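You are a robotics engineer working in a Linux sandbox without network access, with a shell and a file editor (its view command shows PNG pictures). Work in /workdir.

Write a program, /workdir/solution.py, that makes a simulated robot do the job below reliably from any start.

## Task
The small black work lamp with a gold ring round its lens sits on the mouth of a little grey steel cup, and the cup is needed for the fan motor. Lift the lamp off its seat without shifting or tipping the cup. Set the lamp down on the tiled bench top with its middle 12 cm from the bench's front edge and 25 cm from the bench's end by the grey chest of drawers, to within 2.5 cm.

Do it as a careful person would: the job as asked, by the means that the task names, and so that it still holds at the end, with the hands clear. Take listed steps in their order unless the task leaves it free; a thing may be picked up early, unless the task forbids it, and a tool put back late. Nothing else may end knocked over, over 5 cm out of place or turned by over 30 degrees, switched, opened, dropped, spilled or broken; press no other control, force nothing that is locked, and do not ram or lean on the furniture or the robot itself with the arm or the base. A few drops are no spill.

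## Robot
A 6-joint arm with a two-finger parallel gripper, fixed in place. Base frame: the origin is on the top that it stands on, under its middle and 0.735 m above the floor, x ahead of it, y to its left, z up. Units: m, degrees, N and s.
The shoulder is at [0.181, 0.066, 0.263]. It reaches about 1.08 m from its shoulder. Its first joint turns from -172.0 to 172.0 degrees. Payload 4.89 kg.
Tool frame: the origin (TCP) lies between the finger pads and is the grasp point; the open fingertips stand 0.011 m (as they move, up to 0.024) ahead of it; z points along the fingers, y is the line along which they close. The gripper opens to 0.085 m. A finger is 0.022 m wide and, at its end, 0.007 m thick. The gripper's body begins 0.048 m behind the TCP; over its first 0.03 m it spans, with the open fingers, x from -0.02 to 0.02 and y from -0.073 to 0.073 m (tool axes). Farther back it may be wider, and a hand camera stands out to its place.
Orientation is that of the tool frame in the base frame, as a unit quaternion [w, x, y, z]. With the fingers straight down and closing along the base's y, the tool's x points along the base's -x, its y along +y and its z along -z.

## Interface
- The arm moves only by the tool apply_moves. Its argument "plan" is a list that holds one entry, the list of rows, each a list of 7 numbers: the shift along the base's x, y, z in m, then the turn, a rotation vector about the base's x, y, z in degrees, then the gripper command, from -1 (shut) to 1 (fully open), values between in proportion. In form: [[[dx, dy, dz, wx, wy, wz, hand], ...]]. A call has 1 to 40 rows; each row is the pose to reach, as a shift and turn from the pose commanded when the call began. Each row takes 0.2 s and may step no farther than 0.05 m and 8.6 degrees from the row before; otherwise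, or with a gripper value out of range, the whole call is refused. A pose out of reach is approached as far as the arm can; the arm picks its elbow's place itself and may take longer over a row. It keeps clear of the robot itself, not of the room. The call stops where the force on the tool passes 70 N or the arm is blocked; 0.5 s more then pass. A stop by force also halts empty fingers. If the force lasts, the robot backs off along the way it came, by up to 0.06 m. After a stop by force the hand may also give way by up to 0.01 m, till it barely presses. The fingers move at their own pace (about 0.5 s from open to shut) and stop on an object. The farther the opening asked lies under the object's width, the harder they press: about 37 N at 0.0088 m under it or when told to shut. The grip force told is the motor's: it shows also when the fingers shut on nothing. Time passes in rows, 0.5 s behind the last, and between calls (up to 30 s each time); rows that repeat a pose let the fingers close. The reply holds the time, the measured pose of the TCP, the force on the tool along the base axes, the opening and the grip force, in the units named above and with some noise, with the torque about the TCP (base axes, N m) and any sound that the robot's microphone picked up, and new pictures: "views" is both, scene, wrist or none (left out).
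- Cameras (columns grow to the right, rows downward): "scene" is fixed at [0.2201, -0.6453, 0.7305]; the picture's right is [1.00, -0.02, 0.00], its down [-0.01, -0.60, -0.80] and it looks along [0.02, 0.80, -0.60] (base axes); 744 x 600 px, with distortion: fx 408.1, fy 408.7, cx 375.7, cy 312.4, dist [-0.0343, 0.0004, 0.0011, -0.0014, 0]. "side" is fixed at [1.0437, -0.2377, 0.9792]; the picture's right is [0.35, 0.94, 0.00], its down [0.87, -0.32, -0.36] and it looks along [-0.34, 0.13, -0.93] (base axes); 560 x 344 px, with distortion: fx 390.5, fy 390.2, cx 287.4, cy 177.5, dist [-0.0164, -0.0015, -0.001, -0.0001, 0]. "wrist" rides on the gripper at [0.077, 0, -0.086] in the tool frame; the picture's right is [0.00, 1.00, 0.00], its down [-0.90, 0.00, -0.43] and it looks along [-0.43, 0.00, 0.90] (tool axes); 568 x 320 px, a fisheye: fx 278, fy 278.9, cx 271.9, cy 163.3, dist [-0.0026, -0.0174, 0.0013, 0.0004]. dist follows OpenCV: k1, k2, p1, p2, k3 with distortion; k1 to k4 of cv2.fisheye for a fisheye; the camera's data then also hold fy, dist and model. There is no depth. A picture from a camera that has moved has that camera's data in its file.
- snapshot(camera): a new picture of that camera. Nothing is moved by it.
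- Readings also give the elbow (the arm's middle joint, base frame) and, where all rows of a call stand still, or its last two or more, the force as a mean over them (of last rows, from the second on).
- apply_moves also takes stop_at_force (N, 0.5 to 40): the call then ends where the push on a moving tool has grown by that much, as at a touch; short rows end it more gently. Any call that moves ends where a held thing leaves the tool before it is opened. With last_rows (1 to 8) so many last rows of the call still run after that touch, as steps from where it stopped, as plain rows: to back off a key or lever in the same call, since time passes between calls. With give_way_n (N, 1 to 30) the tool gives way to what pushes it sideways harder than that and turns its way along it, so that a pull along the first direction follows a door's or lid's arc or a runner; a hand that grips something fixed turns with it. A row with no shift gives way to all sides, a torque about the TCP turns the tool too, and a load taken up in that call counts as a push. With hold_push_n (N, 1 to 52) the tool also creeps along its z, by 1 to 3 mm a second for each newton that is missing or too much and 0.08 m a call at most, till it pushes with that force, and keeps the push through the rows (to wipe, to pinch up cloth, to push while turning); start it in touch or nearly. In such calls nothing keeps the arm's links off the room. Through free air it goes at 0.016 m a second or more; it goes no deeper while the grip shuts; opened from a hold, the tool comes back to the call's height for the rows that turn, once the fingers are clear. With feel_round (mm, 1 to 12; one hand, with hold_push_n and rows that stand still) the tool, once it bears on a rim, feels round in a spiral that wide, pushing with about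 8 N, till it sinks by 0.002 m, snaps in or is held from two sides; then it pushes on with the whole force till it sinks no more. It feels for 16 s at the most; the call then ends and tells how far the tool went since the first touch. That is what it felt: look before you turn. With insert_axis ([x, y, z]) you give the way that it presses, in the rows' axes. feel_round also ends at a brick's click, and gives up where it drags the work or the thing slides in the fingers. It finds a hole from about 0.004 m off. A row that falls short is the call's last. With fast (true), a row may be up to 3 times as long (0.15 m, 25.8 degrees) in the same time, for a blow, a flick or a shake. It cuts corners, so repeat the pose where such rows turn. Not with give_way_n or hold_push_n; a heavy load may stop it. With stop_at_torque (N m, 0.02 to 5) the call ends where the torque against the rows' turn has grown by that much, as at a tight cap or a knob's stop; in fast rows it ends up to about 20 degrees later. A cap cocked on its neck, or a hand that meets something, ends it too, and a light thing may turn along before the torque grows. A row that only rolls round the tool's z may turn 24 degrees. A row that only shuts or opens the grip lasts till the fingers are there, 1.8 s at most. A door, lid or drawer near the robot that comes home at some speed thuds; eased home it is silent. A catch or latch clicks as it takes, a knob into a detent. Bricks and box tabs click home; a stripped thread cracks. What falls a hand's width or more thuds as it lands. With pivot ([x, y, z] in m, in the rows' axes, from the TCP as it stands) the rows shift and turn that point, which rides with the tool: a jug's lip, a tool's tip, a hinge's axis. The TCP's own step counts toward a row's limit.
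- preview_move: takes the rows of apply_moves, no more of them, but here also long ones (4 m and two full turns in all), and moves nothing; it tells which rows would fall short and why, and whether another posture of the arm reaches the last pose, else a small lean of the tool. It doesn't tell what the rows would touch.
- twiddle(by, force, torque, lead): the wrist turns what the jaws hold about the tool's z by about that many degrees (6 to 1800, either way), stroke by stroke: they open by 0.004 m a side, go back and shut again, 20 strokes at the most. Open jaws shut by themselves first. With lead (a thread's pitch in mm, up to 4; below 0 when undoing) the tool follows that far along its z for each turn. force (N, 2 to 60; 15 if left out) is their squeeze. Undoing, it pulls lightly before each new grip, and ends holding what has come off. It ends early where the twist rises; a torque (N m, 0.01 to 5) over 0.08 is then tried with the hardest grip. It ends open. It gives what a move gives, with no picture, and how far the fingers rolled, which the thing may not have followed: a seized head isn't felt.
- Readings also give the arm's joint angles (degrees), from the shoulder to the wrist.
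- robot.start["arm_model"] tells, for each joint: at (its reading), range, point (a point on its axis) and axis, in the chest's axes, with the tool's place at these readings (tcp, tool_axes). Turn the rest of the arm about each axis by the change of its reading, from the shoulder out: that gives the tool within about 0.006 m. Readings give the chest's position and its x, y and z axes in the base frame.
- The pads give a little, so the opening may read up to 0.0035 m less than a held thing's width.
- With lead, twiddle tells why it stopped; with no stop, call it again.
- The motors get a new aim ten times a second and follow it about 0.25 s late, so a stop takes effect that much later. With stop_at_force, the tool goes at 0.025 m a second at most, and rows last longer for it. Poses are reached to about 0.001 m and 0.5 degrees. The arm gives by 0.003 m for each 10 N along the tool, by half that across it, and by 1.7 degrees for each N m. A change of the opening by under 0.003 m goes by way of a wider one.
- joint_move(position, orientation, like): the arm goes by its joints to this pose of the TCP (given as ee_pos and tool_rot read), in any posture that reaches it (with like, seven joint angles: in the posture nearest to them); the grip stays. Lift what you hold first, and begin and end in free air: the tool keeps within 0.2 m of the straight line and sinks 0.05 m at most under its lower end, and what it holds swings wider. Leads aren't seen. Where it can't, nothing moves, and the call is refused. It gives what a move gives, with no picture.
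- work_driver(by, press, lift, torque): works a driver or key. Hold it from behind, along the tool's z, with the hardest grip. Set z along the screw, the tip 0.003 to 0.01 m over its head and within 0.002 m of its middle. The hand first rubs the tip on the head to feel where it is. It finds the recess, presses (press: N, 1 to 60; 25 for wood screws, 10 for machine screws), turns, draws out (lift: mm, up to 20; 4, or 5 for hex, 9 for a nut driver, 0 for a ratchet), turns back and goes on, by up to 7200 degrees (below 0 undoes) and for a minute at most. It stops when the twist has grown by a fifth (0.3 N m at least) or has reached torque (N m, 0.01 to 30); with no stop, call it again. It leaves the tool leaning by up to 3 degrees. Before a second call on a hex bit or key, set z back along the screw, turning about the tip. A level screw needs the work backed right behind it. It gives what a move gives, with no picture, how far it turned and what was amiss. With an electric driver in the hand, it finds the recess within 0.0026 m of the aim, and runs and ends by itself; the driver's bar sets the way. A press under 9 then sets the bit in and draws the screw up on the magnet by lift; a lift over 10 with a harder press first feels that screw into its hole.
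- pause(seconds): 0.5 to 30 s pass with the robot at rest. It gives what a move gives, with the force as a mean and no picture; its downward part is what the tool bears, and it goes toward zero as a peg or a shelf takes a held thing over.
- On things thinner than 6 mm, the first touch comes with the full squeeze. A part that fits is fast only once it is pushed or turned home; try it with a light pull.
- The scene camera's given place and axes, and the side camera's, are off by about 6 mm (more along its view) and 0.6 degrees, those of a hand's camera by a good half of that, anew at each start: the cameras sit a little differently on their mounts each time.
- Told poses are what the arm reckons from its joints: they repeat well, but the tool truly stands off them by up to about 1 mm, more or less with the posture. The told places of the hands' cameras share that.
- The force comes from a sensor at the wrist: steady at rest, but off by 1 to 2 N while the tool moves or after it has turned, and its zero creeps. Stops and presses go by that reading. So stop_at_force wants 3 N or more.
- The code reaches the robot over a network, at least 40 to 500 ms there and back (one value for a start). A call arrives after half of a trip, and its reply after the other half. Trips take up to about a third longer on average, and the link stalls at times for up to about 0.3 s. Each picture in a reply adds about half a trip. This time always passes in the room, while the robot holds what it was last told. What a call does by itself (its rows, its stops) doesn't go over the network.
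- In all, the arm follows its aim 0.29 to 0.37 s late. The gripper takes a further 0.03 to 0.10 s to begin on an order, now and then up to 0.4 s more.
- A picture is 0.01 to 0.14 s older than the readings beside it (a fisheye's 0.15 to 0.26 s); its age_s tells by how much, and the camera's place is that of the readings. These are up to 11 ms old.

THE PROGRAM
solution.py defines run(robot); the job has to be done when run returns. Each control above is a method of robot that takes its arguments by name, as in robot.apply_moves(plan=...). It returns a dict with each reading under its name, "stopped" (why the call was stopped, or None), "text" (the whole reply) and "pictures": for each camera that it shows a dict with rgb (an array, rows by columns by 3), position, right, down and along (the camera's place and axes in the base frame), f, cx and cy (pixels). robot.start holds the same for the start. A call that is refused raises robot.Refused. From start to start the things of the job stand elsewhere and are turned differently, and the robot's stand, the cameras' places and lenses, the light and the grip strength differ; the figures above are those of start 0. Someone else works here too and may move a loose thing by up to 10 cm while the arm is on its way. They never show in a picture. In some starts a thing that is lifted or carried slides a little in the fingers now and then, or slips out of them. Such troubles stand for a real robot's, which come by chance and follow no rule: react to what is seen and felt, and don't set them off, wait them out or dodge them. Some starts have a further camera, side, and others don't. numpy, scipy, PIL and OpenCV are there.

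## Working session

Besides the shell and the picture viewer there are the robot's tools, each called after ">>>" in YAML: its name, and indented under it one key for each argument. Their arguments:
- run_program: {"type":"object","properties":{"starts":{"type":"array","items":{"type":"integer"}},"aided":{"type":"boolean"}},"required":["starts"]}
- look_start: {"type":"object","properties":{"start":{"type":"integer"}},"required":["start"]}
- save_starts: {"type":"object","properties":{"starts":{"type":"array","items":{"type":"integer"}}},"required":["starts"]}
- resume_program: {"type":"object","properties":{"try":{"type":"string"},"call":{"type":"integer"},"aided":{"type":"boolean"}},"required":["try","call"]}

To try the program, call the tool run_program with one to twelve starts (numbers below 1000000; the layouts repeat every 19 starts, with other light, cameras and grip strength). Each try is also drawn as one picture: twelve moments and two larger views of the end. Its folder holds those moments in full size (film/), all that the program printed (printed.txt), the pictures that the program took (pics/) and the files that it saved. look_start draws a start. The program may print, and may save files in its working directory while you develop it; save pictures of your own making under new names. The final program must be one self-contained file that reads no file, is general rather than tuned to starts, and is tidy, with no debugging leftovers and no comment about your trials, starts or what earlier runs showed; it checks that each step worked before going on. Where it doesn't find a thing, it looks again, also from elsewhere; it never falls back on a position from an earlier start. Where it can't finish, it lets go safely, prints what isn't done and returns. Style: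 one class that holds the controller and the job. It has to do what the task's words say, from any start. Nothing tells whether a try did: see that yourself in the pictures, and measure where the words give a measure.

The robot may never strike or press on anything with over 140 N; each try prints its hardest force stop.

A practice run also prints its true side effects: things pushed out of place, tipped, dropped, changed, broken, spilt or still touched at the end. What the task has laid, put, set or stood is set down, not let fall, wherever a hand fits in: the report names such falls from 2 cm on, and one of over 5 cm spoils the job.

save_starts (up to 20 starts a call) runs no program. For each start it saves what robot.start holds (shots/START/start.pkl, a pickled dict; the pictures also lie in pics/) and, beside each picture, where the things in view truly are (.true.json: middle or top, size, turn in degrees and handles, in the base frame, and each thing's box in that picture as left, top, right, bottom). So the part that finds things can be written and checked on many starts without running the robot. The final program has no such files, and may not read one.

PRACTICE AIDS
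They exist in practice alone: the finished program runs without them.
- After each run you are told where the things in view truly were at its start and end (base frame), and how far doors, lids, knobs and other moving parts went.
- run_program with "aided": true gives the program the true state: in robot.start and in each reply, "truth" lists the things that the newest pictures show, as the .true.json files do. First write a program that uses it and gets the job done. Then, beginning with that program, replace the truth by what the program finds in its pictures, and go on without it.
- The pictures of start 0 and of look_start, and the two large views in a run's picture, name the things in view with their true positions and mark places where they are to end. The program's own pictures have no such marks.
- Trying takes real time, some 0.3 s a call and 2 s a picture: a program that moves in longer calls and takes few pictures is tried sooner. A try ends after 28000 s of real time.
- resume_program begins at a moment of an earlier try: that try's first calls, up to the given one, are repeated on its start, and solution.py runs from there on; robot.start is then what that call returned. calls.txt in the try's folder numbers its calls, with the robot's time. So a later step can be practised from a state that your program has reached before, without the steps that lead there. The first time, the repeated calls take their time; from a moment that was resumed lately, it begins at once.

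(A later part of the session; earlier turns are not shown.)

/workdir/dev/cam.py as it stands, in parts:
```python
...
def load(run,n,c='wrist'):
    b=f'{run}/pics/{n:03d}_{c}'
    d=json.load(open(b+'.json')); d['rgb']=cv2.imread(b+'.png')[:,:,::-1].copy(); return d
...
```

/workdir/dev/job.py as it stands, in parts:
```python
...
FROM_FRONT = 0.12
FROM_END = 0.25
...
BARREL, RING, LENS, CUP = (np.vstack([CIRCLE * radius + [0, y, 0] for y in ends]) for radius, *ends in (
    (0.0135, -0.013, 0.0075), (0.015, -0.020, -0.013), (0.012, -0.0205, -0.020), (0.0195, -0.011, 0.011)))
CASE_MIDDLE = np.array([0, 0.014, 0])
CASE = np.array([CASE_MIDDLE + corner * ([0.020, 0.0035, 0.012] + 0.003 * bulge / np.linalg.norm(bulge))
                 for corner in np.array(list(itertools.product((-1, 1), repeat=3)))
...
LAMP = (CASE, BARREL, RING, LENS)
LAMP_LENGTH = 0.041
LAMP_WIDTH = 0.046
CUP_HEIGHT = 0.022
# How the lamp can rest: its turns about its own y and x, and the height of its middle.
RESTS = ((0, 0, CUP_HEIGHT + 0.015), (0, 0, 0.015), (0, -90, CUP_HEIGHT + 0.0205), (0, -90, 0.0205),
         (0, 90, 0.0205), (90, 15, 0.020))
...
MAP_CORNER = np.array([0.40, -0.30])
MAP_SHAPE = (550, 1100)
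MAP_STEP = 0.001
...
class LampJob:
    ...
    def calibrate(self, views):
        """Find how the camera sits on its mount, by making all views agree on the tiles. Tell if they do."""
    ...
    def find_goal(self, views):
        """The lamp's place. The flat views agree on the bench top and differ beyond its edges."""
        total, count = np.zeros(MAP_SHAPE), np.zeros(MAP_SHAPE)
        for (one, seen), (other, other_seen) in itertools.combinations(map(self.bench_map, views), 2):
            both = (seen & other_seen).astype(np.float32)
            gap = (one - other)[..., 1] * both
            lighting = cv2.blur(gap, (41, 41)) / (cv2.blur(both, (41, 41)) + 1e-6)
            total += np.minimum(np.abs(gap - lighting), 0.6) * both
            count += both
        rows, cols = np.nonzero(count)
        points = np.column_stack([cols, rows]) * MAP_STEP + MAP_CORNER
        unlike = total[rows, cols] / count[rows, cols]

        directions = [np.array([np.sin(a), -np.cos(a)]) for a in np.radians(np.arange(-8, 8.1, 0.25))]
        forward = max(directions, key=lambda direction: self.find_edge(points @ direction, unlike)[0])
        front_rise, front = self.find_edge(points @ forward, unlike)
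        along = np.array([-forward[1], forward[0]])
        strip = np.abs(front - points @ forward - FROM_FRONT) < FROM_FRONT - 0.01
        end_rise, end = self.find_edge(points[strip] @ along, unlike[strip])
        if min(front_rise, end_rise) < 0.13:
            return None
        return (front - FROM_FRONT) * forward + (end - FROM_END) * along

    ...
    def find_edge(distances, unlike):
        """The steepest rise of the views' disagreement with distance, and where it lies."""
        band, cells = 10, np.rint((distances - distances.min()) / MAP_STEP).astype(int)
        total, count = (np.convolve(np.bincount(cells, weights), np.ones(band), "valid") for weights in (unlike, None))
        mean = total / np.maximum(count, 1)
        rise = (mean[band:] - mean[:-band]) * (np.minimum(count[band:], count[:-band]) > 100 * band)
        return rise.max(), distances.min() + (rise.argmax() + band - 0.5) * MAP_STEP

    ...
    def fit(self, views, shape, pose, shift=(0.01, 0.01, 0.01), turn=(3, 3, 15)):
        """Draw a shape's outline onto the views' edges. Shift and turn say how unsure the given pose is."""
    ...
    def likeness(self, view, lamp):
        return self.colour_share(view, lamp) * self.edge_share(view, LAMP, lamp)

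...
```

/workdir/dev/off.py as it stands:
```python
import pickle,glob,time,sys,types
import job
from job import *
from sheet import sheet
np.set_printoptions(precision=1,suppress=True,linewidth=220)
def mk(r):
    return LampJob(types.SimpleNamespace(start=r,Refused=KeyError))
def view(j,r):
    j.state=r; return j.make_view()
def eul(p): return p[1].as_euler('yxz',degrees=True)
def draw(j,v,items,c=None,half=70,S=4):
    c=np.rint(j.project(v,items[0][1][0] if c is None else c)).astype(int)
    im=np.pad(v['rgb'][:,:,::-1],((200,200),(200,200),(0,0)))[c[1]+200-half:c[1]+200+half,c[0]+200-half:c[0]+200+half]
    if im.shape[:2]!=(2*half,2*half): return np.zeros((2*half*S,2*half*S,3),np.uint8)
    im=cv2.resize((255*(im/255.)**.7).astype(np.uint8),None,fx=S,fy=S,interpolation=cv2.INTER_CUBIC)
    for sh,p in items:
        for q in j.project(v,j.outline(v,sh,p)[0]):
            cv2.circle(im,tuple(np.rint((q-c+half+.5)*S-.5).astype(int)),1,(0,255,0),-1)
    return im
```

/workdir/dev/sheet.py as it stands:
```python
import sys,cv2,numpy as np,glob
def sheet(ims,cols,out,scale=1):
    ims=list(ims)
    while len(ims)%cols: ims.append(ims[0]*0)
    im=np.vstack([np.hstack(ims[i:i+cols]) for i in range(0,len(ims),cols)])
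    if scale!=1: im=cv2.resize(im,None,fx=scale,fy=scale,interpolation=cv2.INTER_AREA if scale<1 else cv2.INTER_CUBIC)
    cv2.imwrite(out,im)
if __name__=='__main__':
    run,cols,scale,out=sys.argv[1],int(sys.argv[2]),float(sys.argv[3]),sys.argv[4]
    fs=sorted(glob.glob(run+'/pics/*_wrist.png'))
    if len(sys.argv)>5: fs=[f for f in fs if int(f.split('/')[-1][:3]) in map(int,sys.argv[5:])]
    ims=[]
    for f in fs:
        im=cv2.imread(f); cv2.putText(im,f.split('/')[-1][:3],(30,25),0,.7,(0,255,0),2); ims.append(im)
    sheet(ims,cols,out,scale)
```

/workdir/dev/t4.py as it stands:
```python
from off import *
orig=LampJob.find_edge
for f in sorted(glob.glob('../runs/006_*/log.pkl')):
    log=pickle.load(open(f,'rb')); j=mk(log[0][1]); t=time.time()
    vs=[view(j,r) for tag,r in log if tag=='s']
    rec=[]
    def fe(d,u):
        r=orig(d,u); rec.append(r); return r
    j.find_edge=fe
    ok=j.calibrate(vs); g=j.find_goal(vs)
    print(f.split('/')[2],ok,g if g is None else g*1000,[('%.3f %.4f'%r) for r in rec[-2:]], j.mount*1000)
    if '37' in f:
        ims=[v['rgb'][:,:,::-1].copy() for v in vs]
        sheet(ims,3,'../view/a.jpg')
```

View /workdir/view/a.jpg

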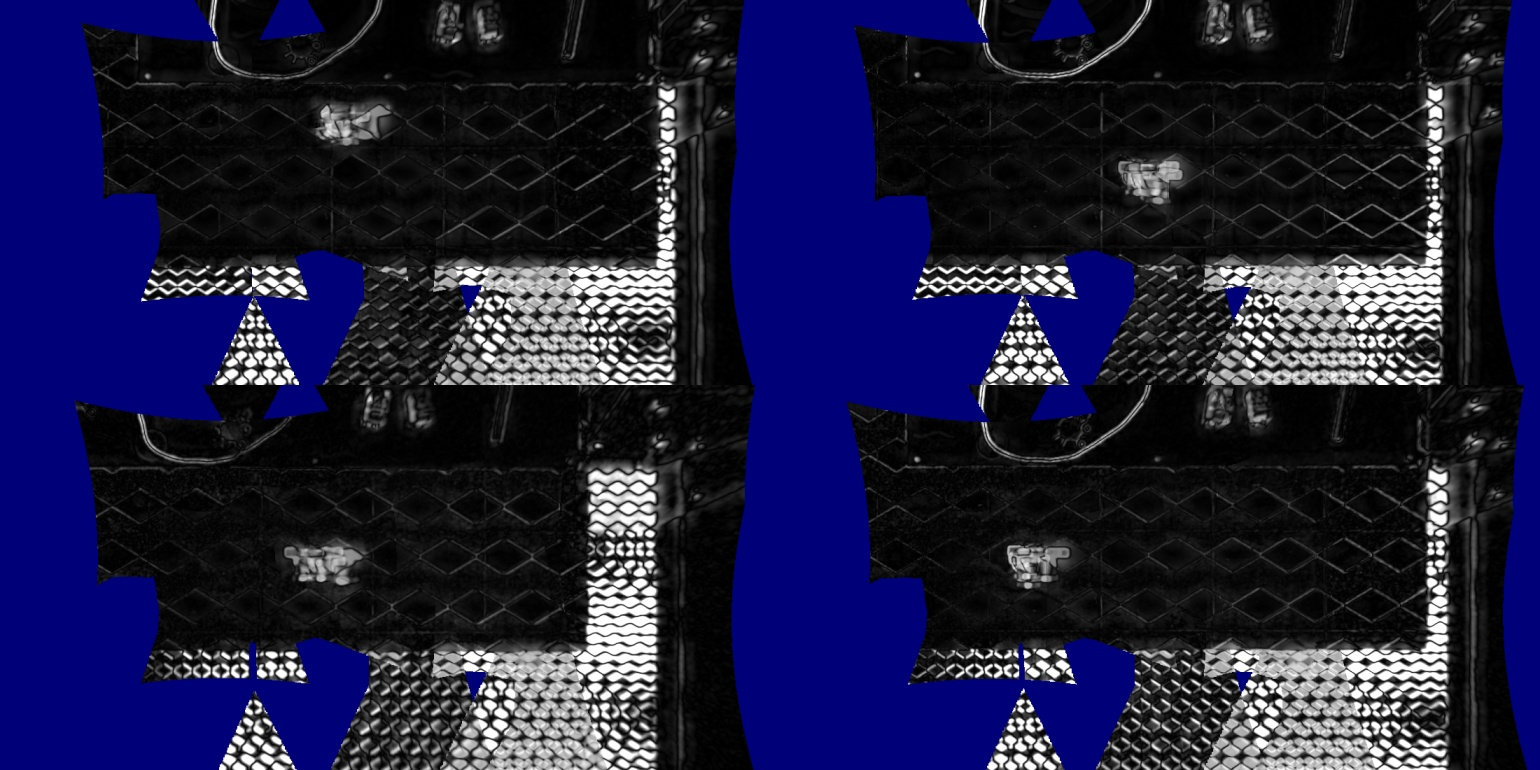

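```bash
cd /workdir/dev && python3 - <<'E'
s=open('job.py').read()
s=s.replace("band, cells = 10, np.rint","band, cells = 20, np.rint")
s=s.replace("rise = (mean[band:] - mean[:-band]) *","rise = (mean[band:] - 1.5 * mean[:-band]) *")
s=s.replace("if min(front_rise, end_rise) < 0.13:","if min(front_rise, end_rise) < 0.08:")
open('job.py','w').write(s)
E
python3 t4.py
cat > t6.py <<'E'
from off import *
ims=[]
for f in sorted(glob.glob('../runs/006_*/log.pkl')):
    log=pickle.load(open(f,'rb')); j=mk(log[0][1]); t=time.time()
    vs=[view(j,r) for tag,r in log if tag=='s']
    ok=j.calibrate(vs); print(f.split('/')[2],end=' ')
    for tag,r in log:
        if tag in('close','lift','off','carry'):
            L=np.array(r['truth'][0]['centre']); v=view(j,r); 
            p=(np.array(r['ee_pos'])+[.005,0,-.0125],Rotation.identity())
            q=j.fit([v],LAMP,p,turn=(3,15,3)); print(tag,(q[0]-L)*1000,eul(q)[0].round(),r['truth'][0]['tilt'],f'{j.likeness(v,q):.2f}',end=' | ')
            if tag=='lift':
                v2=dict(v); v2['rgb']=v['rgb'].copy(); v2['rgb'][...,2][v['free']==0]=120
                ims+=[draw(j,v,[(LAMP,q)],half=80,S=3),draw(j,v2,[(LAMP,(L,p[1]))],half=80,S=3)]
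    print()
sheet(ims[:8],4,'../view/a.jpg')
E
python3 t6.py
```

```text
006_start11 True [1089.    -2.8] ['0.165 0.1181', '0.314 1.3390'] [ 0.1 -0.3 -0.5  3.7  1.  -2.1]
006_start13 True [1089.    -5.8] ['0.199 0.1210', '0.309 1.3390'] [ 3.9  1.8 -9.6 -6.4  4.7  5.8]
006_start15 True [1038.9   -6.9] ['0.138 0.1405', '0.294 1.2887'] [ 1.1 -2.1  1.9  6.6 -2.   3.6]
006_start17 True [1089.    -2.8] ['0.166 0.1275', '0.297 1.3389'] [-3.3 -1.5 -5.   0.1 -2.5  7. ]
006_start19 True [1089.    -2.8] ['0.159 0.1181', '0.305 1.3390'] [1.2 1.  1.3 1.1 2.1 5.3]
006_start20 True [1090.3   -3.5] ['0.135 0.1425', '0.279 1.3400'] [-0.7  0.2  8.7  0.1 -0.6 -4.3]
006_start29 True [989.5  -4.5] ['0.101 0.1245', '0.282 1.2395'] [-0.4 -2.  -0.7  2.1  2.3 -1.7]
006_start31 True [1089.4   -2. ] ['0.152 0.1315', '0.323 1.3393'] [-4.  -1.   0.1  6.2 -2.5 -3.3]
006_start37 True [1089.5   -4.5] ['0.156 0.1245', '0.287 1.3395'] [ 0.7  3.6  3.9  2.2 -0.3  1.1]
006_start6 True [1090.9   -5.2] ['0.158 0.1395', '0.301 1.3407'] [-0.9 -2.7  2.8  0.9 -1.2 -0.4]
006_start7 True [1087.5   -1.5] ['0.152 0.1215', '0.252 1.3375'] [ 1.2  2.6  7.1  7.  -1.1 -2.2]
006_start8 True [1088.    -5.8] ['0.213 0.1211', '0.313 1.3380'] [ 3.7  3.8 -4.7 -1.6  2.8  1.7]
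006_start11 close [ 0.  -0.5  4.2] 1.0 1 0.74 | lift [ 0.4 -0.4  4.4] 1.0 1 0.78 | off [0.3 0.1 3.6] 2.0 0 0.80 | carry [-0.3  0.3  3.7] -1.0 0 0.80 | 
006_start13 close [0.6 0.8 3. ] -1.0 0 0.81 | lift [0.9 0.8 4. ] -4.0 0 0.78 | off [0.  0.3 2.9] -1.0 3 0.84 | carry [0.8 0.6 4.2] -4.0 3 0.80 | 
006_start15 close [ 0.5 -0.8  5.2] 4.0 0 0.74 | lift [ 0.7 -0.8  5.4] -0.0 0 0.74 | carry [ 0.5 -1.2  3.5] 2.0 0 0.79 | 
006_start17 close [-0.1  0.8  3.3] -1.0 2 0.78 | lift [0.4 0.1 5. ] -6.0 2 0.76 | off [-0.4  0.1  3.4] 1.0 2 0.80 | carry [0.2 0.2 2.5] 2.0 2 0.81 | 
006_start19 close [ 0.1 -0.6  4.4] 1.0 1 0.76 | lift [0.3 0.4 4.3] 2.0 0 0.79 | off [0.2 0.1 3.6] 2.0 0 0.84 | carry [-0.  -0.2  4.4] -1.0 1 0.80 | 
006_start20 close [ 1.6 -0.8  4.3] -1.0 1 0.76 | lift [ 1.4 -0.3  4.9] 0.0 1 0.80 | carry [ 1.2 -0.9  4.3] 2.0 1 0.79 | 
006_start29 close [-0.3 -1.9  3.6] 0.0 0 0.75 | lift [-0.8 -1.8  3.6] 1.0 0 0.79 | off [-0.3 -1.5  2.6] 2.0 0 0.82 | carry [ 0.6 -2.7  4.4] -2.0 0 0.77 | 
006_start31 close [ 1.3 -0.8  4.2] 0.0 0 0.76 | lift [ 1.3 -1.   4.2] 1.0 0 0.75 | carry [ 0.6 -0.5  4.3] 2.0 1 0.77 | 
006_start37 close [ 0.9 -2.9  3. ] 0.0 0 0.79 | lift [ 0.9 -2.5  2.2] -0.0 0 0.82 | off [ 1.2 -2.6  2.8] 1.0 1 0.76 | carry [ 1.3 -3.7  3.3] -3.0 3 0.74 | 
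006_start6 close [ 1.4 -1.   3. ] 0.0 0 0.75 | lift [ 1.9 -1.   3.3] -2.0 1 0.75 | carry [ 1.  -1.6  2.4] 1.0 1 0.78 | 
006_start7 close [ 1.  -2.5  4. ] -0.0 0 0.76 | lift [ 1.1 -2.4  3.3] 0.0 0 0.78 | off [ 0.9 -2.2  3.6] 1.0 0 0.80 | carry [ 1.4 -2.5  3.6] -1.0 0 0.79 | 
006_start8 close [ 0.1 -0.   3.6] -2.0 1 0.79 | lift [ 0.2 -0.3  4.1] -5.0 1 0.78 | off [-1.  -0.3  2.6] -0.0 1 0.83 | carry [-0.6 -0.4  4.1] -2.0 1 0.78 | 
```

View /workdir/view/a.jpg

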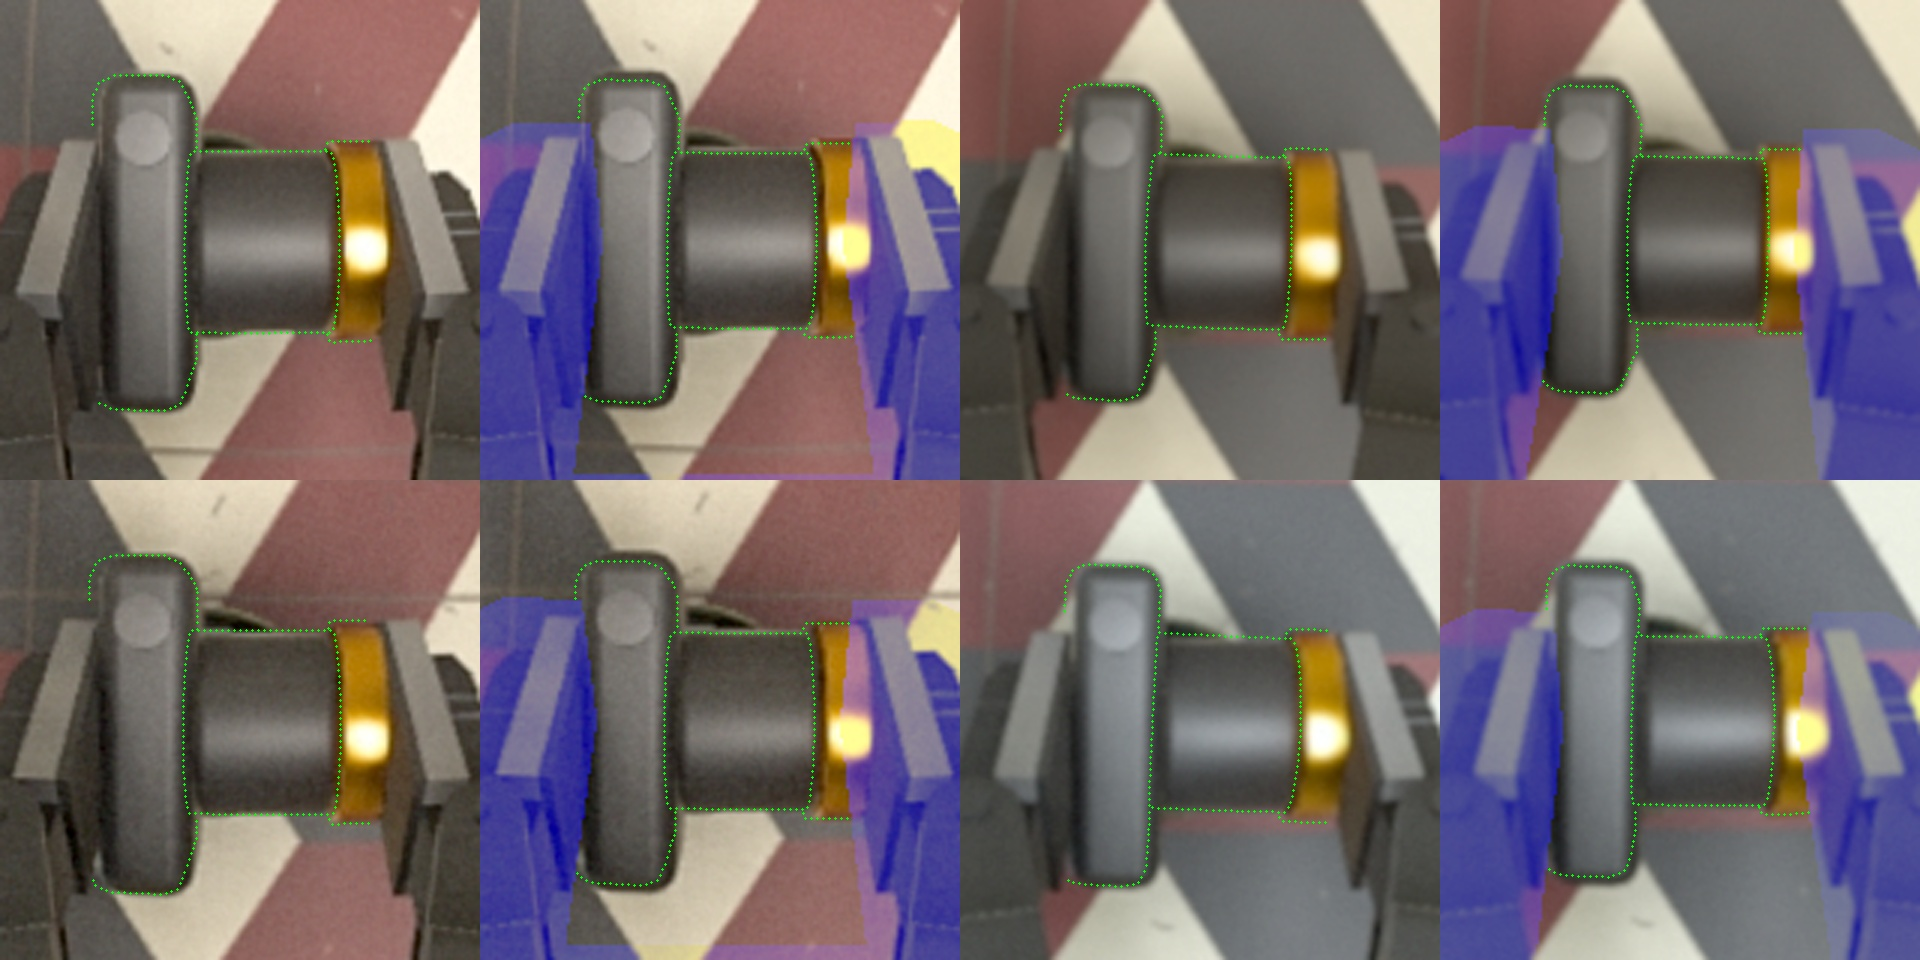

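```bash
cd /workdir/dev && python3 - <<'E'
s=open('job.py').read()
s=s.replace("band, cells = 20, np.rint","band, cells = 10, np.rint")
s=s.replace("rise = (mean[band:] - 1.5 * mean[:-band]) *","rise = (mean[band:] - mean[:-band]) *")
s=s.replace("unlike = total[rows, cols] / count[rows, cols]","unlike = np.minimum(total[rows, cols] / count[rows, cols], 0.25)")
s=s.replace("if min(front_rise, end_rise) < 0.08:","if min(front_rise, end_rise) < 0.07:")
s=s.replace("(0.0135, -0.013, 0.0075), (0.015, -0.020, -0.013), (0.012, -0.0205, -0.020)","(0.014, -0.013, 0.0075), (0.0155, -0.020, -0.013), (0.012, -0.0205, -0.020)")
s=s.replace("[0.020, 0.0035, 0.012]","[0.0207, 0.0035, 0.0125]")
s=s.replace("LAMP_WIDTH = 0.046","LAMP_WIDTH = 0.047")
s=s.replace("(0, 0, CUP_HEIGHT + 0.015), (0, 0, 0.015)","(0, 0, CUP_HEIGHT + 0.0155), (0, 0, 0.0155)")
open('job.py','w').write(s)
E
python3 t4.py; python3 t6.py
```

```text
006_start11 True [1088.    -6.7] ['0.085 0.1315', '0.136 1.3379'] [ 0.1 -0.3 -0.5  3.7  1.  -2.1]
006_start13 True [1088.    -7.7] ['0.103 0.1325', '0.135 1.3379'] [ 3.9  1.8 -9.6 -6.4  4.7  5.8]
006_start15 True [1037.9   -8. ] ['0.092 0.1325', '0.130 1.2879'] [ 1.1 -2.1  1.9  6.6 -2.   3.6]
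006_start17 True [1087.8   -3.3] ['0.081 0.1376', '0.126 1.3377'] [-3.3 -1.5 -5.   0.1 -2.5  7. ]
006_start19 True [1089.    -6.7] ['0.088 0.1315', '0.145 1.3389'] [1.2 1.  1.3 1.1 2.1 5.3]
006_start20 True [1089.1    1. ] ['0.076 0.1475', '0.113 1.3387'] [-0.7  0.2  8.7  0.1 -0.6 -4.3]
006_start29 True [988.9  -7.6] ['0.074 0.1405', '0.125 1.2387'] [-0.4 -2.  -0.7  2.1  2.3 -1.7]
006_start31 True [1088.6    0.3] ['0.077 0.1435', '0.137 1.3384'] [-4.  -1.   0.1  6.2 -2.5 -3.3]
006_start37 True [1088.6   -4.6] ['0.076 0.1483', '0.115 1.3383'] [ 0.7  3.6  3.9  2.2 -0.3  1.1]
006_start6 True [1089.9   -4.2] ['0.085 0.1385', '0.126 1.3397'] [-0.9 -2.7  2.8  0.9 -1.2 -0.4]
006_start7 True [1088.5    2.5] ['0.081 0.1175', '0.104 1.3385'] [ 1.2  2.6  7.1  7.  -1.1 -2.2]
006_start8 True [1087.    -7.8] ['0.106 0.1231', '0.137 1.3370'] [ 3.7  3.8 -4.7 -1.6  2.8  1.7]
006_start11 close [-0.1 -0.4  0.7] 1.0 1 0.79 | lift [ 0.1 -0.4  0.1] 2.0 1 0.82 | off [ 0.   0.2 -0.5] 2.0 0 0.85 | carry [-0.3  0.3  0.4] -2.0 0 0.83 | 
006_start13 close [ 0.6  1.6 -1. ] -3.0 0 0.82 | lift [1.  1.  1.2] -6.0 0 0.81 | off [-0.1  0.4 -1.2] -1.0 3 0.85 | carry [0.8 0.6 0.6] -5.0 3 0.83 | 
006_start15 close [ 0.4 -0.7  1.7] 1.0 0 0.80 | lift [ 0.4 -0.8  1.5] 0.0 0 0.80 | carry [ 0.4 -1.2  0.2] 1.0 0 0.85 | 
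006_start17 close [-0.1  0.9 -0.1] -3.0 2 0.81 | lift [ 0.4 -0.1  1.5] -7.0 2 0.76 | off [-0.6 -0.  -0.5] 1.0 2 0.83 | carry [ 0.2  0.2 -0.6] 1.0 2 0.82 | 
006_start19 close [ 0.  -0.4  0.7] -0.0 1 0.82 | lift [0.2 0.5 0.7] 1.0 0 0.82 | off [ 0.2  0.2 -0.2] 2.0 0 0.87 | carry [-0.1 -0.1  1. ] -2.0 1 0.84 | 
006_start20 close [ 1.4 -0.8  1. ] -1.0 1 0.80 | lift [ 1.4 -0.3  1.8] -1.0 1 0.84 | carry [ 1.  -0.9  1.1] 2.0 1 0.80 | 
006_start29 close [-0.4 -1.9  0.5] -1.0 0 0.79 | lift [-0.9 -1.8 -0.1] 0.0 0 0.80 | off [-0.5 -1.5 -1.1] 3.0 0 0.86 | carry [ 0.4 -2.7  1. ] -2.0 0 0.81 | 
006_start31 close [ 1.1 -0.8  0.9] 0.0 0 0.81 | lift [ 1.2 -1.   0.9] 0.0 0 0.80 | carry [ 0.4 -0.5  1. ] 3.0 1 0.81 | 
006_start37 close [ 0.9 -2.9 -0.4] 0.0 0 0.82 | lift [ 0.8 -2.5 -0.9] 1.0 0 0.86 | off [ 1.1 -2.7 -1.3] 1.0 1 0.83 | carry [ 1.3 -3.7 -0.3] -4.0 3 0.79 | 
006_start6 close [ 1.4 -1.   0. ] -2.0 0 0.79 | lift [ 1.7 -0.9 -0.1] -3.0 1 0.80 | carry [ 1.  -1.6 -0.8] -1.0 1 0.81 | 
006_start7 close [ 0.9 -2.4  0.8] -0.0 0 0.81 | lift [ 1.  -2.4  0. ] 0.0 0 0.82 | off [ 0.8 -2.1  0.4] 0.0 0 0.84 | carry [ 1.2 -2.4  0.2] -0.0 0 0.83 | 
006_start8 close [ 0.   0.  -0.1] -2.0 1 0.82 | lift [ 0.2 -0.2  0.5] -6.0 1 0.79 | off [-0.9 -0.1 -1.2] -1.0 1 0.84 | carry [-0.5 -0.2  0.6] -2.0 1 0.82 | 
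```

```bash
cd /workdir/dev && cat > t7.py <<'E'
from off import *
from multiprocessing import Pool
def one(f):
    log=pickle.load(open(f,'rb')); j=mk(log[0][1])
    views=[view(j,r) for tag,r in log if tag=='s']
    j.calibrate(views); maps=list(map(j.bench_map, views)); out={}
    tx=[t for t in log[0][1]['truth'] if t['name']=='tiled bench top'][0]['top'][0]
    for win in (41,101,201):
        total, count = np.zeros(MAP_SHAPE), np.zeros(MAP_SHAPE)
        for (one, seen), (other, other_seen) in itertools.combinations(maps, 2):
            both = (seen & other_seen).astype(np.float32)
            gap = (one - other)[..., 1] * both
            lighting = cv2.blur(gap, (win,win)) / (cv2.blur(both, (win,win)) + 1e-6)
            total += np.minimum(np.abs(gap - lighting), 0.6) * both
            count += both
        rows, cols = np.nonzero(count)
        points = np.column_stack([cols, rows]) * MAP_STEP + MAP_CORNER
        unlike = total[rows, cols] / count[rows, cols]
        for band in (6,10):
          for fac in (1.5,2,3):
            def fe(distances,unlike):
                cells = np.rint((distances - distances.min()) / MAP_STEP).astype(int)
                total, count = (np.convolve(np.bincount(cells, weights), np.ones(band), "valid") for weights in (unlike, None))
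                mean = total / np.maximum(count, 1)
                rise = (mean[band:] - fac*mean[:-band]) * (np.minimum(count[band:], count[:-band]) > 100 * band)
                return rise.max(), distances.min() + (rise.argmax() + band - 0.5) * MAP_STEP
            directions = [np.array([np.sin(a), -np.cos(a)]) for a in np.radians(np.arange(-8, 8.1, 0.25))]
            forward = max(directions, key=lambda direction: fe(points @ direction, unlike)[0])
            fr, front = fe(points @ forward, unlike)
            along = np.array([-forward[1], forward[0]])
            strip = np.abs(front - points @ forward - FROM_FRONT) < FROM_FRONT - 0.01
            er, end = fe(points[strip] @ along, unlike[strip])
            out[win,band,fac]=[*(1000*((front - FROM_FRONT) * forward + (end - FROM_END) * along-[tx+.74,-.01])),fr*100,er*100]
    return out
R=Pool(4).map(one,sorted(glob.glob('../runs/006_*/log.pkl')))
for k in R[0]:
    a=np.array([r[k] for r in R]); print(k,a.min(0),a.max(0))
E
nproc; python3 t7.py
```

```text
2multiprocessing.pool.RemoteTraceback: 
"""
Traceback (most recent call last):
  File "/workdir/dev/t7.py", line 32, in one
    er, end = fe(points[strip] @ along, unlike[strip])
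              ~~^^^^^^^^^^^^^^^^^^^^^^^^^^^^^^^^^^^^^^
  File "/workdir/dev/t7.py", line 22, in fe
    cells = np.rint((distances - distances.min()) / MAP_STEP).astype(int)
                                 ~~~~~~~~~~~~~^^
ValueError: zero-size array to reduction operation minimum which has no identity
"""

The above exception was the direct cause of the following exception:

Traceback (most recent call last):
  File "/workdir/dev/t7.py", line 35, in <module>
    R=Pool(4).map(one,sorted(glob.glob('../runs/006_*/log.pkl')))
ValueError: zero-size array to reduction operation minimum which has no identity
```

```bash
cd /workdir/dev && sed -i 's/            er, end = fe(points\[strip\] @ along, unlike\[strip\])/            er, end = fe(points[strip] @ along, unlike[strip]) if strip.any() else (0,0)/; s/Pool(4)/Pool(2)/; s/for fac in (1.5,2,3)/for fac in (1.3,1.6,2)/' t7.py && OMP_NUM_THREADS=1 python3 t7.py
```

```text
(41, 6, 1.3) [  -1.6 -150.3   10.8    5.3] [61.   2.5 17.6 25. ]
(41, 6, 1.6) [  -2.5 -127.6    7.4    3.5] [64.   2.5 14.4 18.7]
(41, 6, 2) [-570.9 -125.1    2.8    1.4] [84.5  3.2 10.8 15.7]
(41, 10, 1.3) [-1.5 -1.5 10.2 23.6] [ 2.   2.3 19.2 28.5]
(41, 10, 1.6) [-2.4 -1.5  6.3 15.6] [ 1.  10.9 16.4 26.6]
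(41, 10, 2) [-2.5 -1.5  1.5 11.9] [ 1.  10.9 12.9 24. ]
(101, 6, 1.3) [  -1.5 -149.8   10.7    6.8] [52.7  2.5 21.3 27.9]
(101, 6, 1.6) [ -2.  -96.8   7.9   5. ] [52.9  2.5 18.3 26.3]
(101, 6, 2) [ -2.5 -96.8   4.3   1.8] [52.9  2.5 15.  24.1]
(101, 10, 1.3) [-1.5 -2.5 12.8 25.6] [ 2.   2.3 21.3 30.7]
(101, 10, 1.6) [-1.5 -2.5  9.3 23.2] [ 2.   2.3 18.9 29.5]
(101, 10, 2) [-1.5 -1.5  4.9 20.9] [ 1.   2.3 15.7 27.8]
(201, 6, 1.3) [-1.5 -2.5 11.2 19.5] [ 1.   2.5 22.6 27.2]
(201, 6, 1.6) [ -1.5 -71.    7.9   8.6] [ 1.   2.5 20.1 25.3]
(201, 6, 2) [ -2.  -71.    4.2   1.9] [ 1.   2.5 17.3 22.9]
(201, 10, 1.3) [-1.5 -2.5 13.9 25.9] [ 2.   1.3 23.1 29.8]
(201, 10, 1.6) [-2.1 -2.5 10.6 23.5] [ 2.   2.3 21.1 28.4]
(201, 10, 2) [-2.5 -1.5  6.4 20.5] [ 1.   2.3 18.4 26.5]
```

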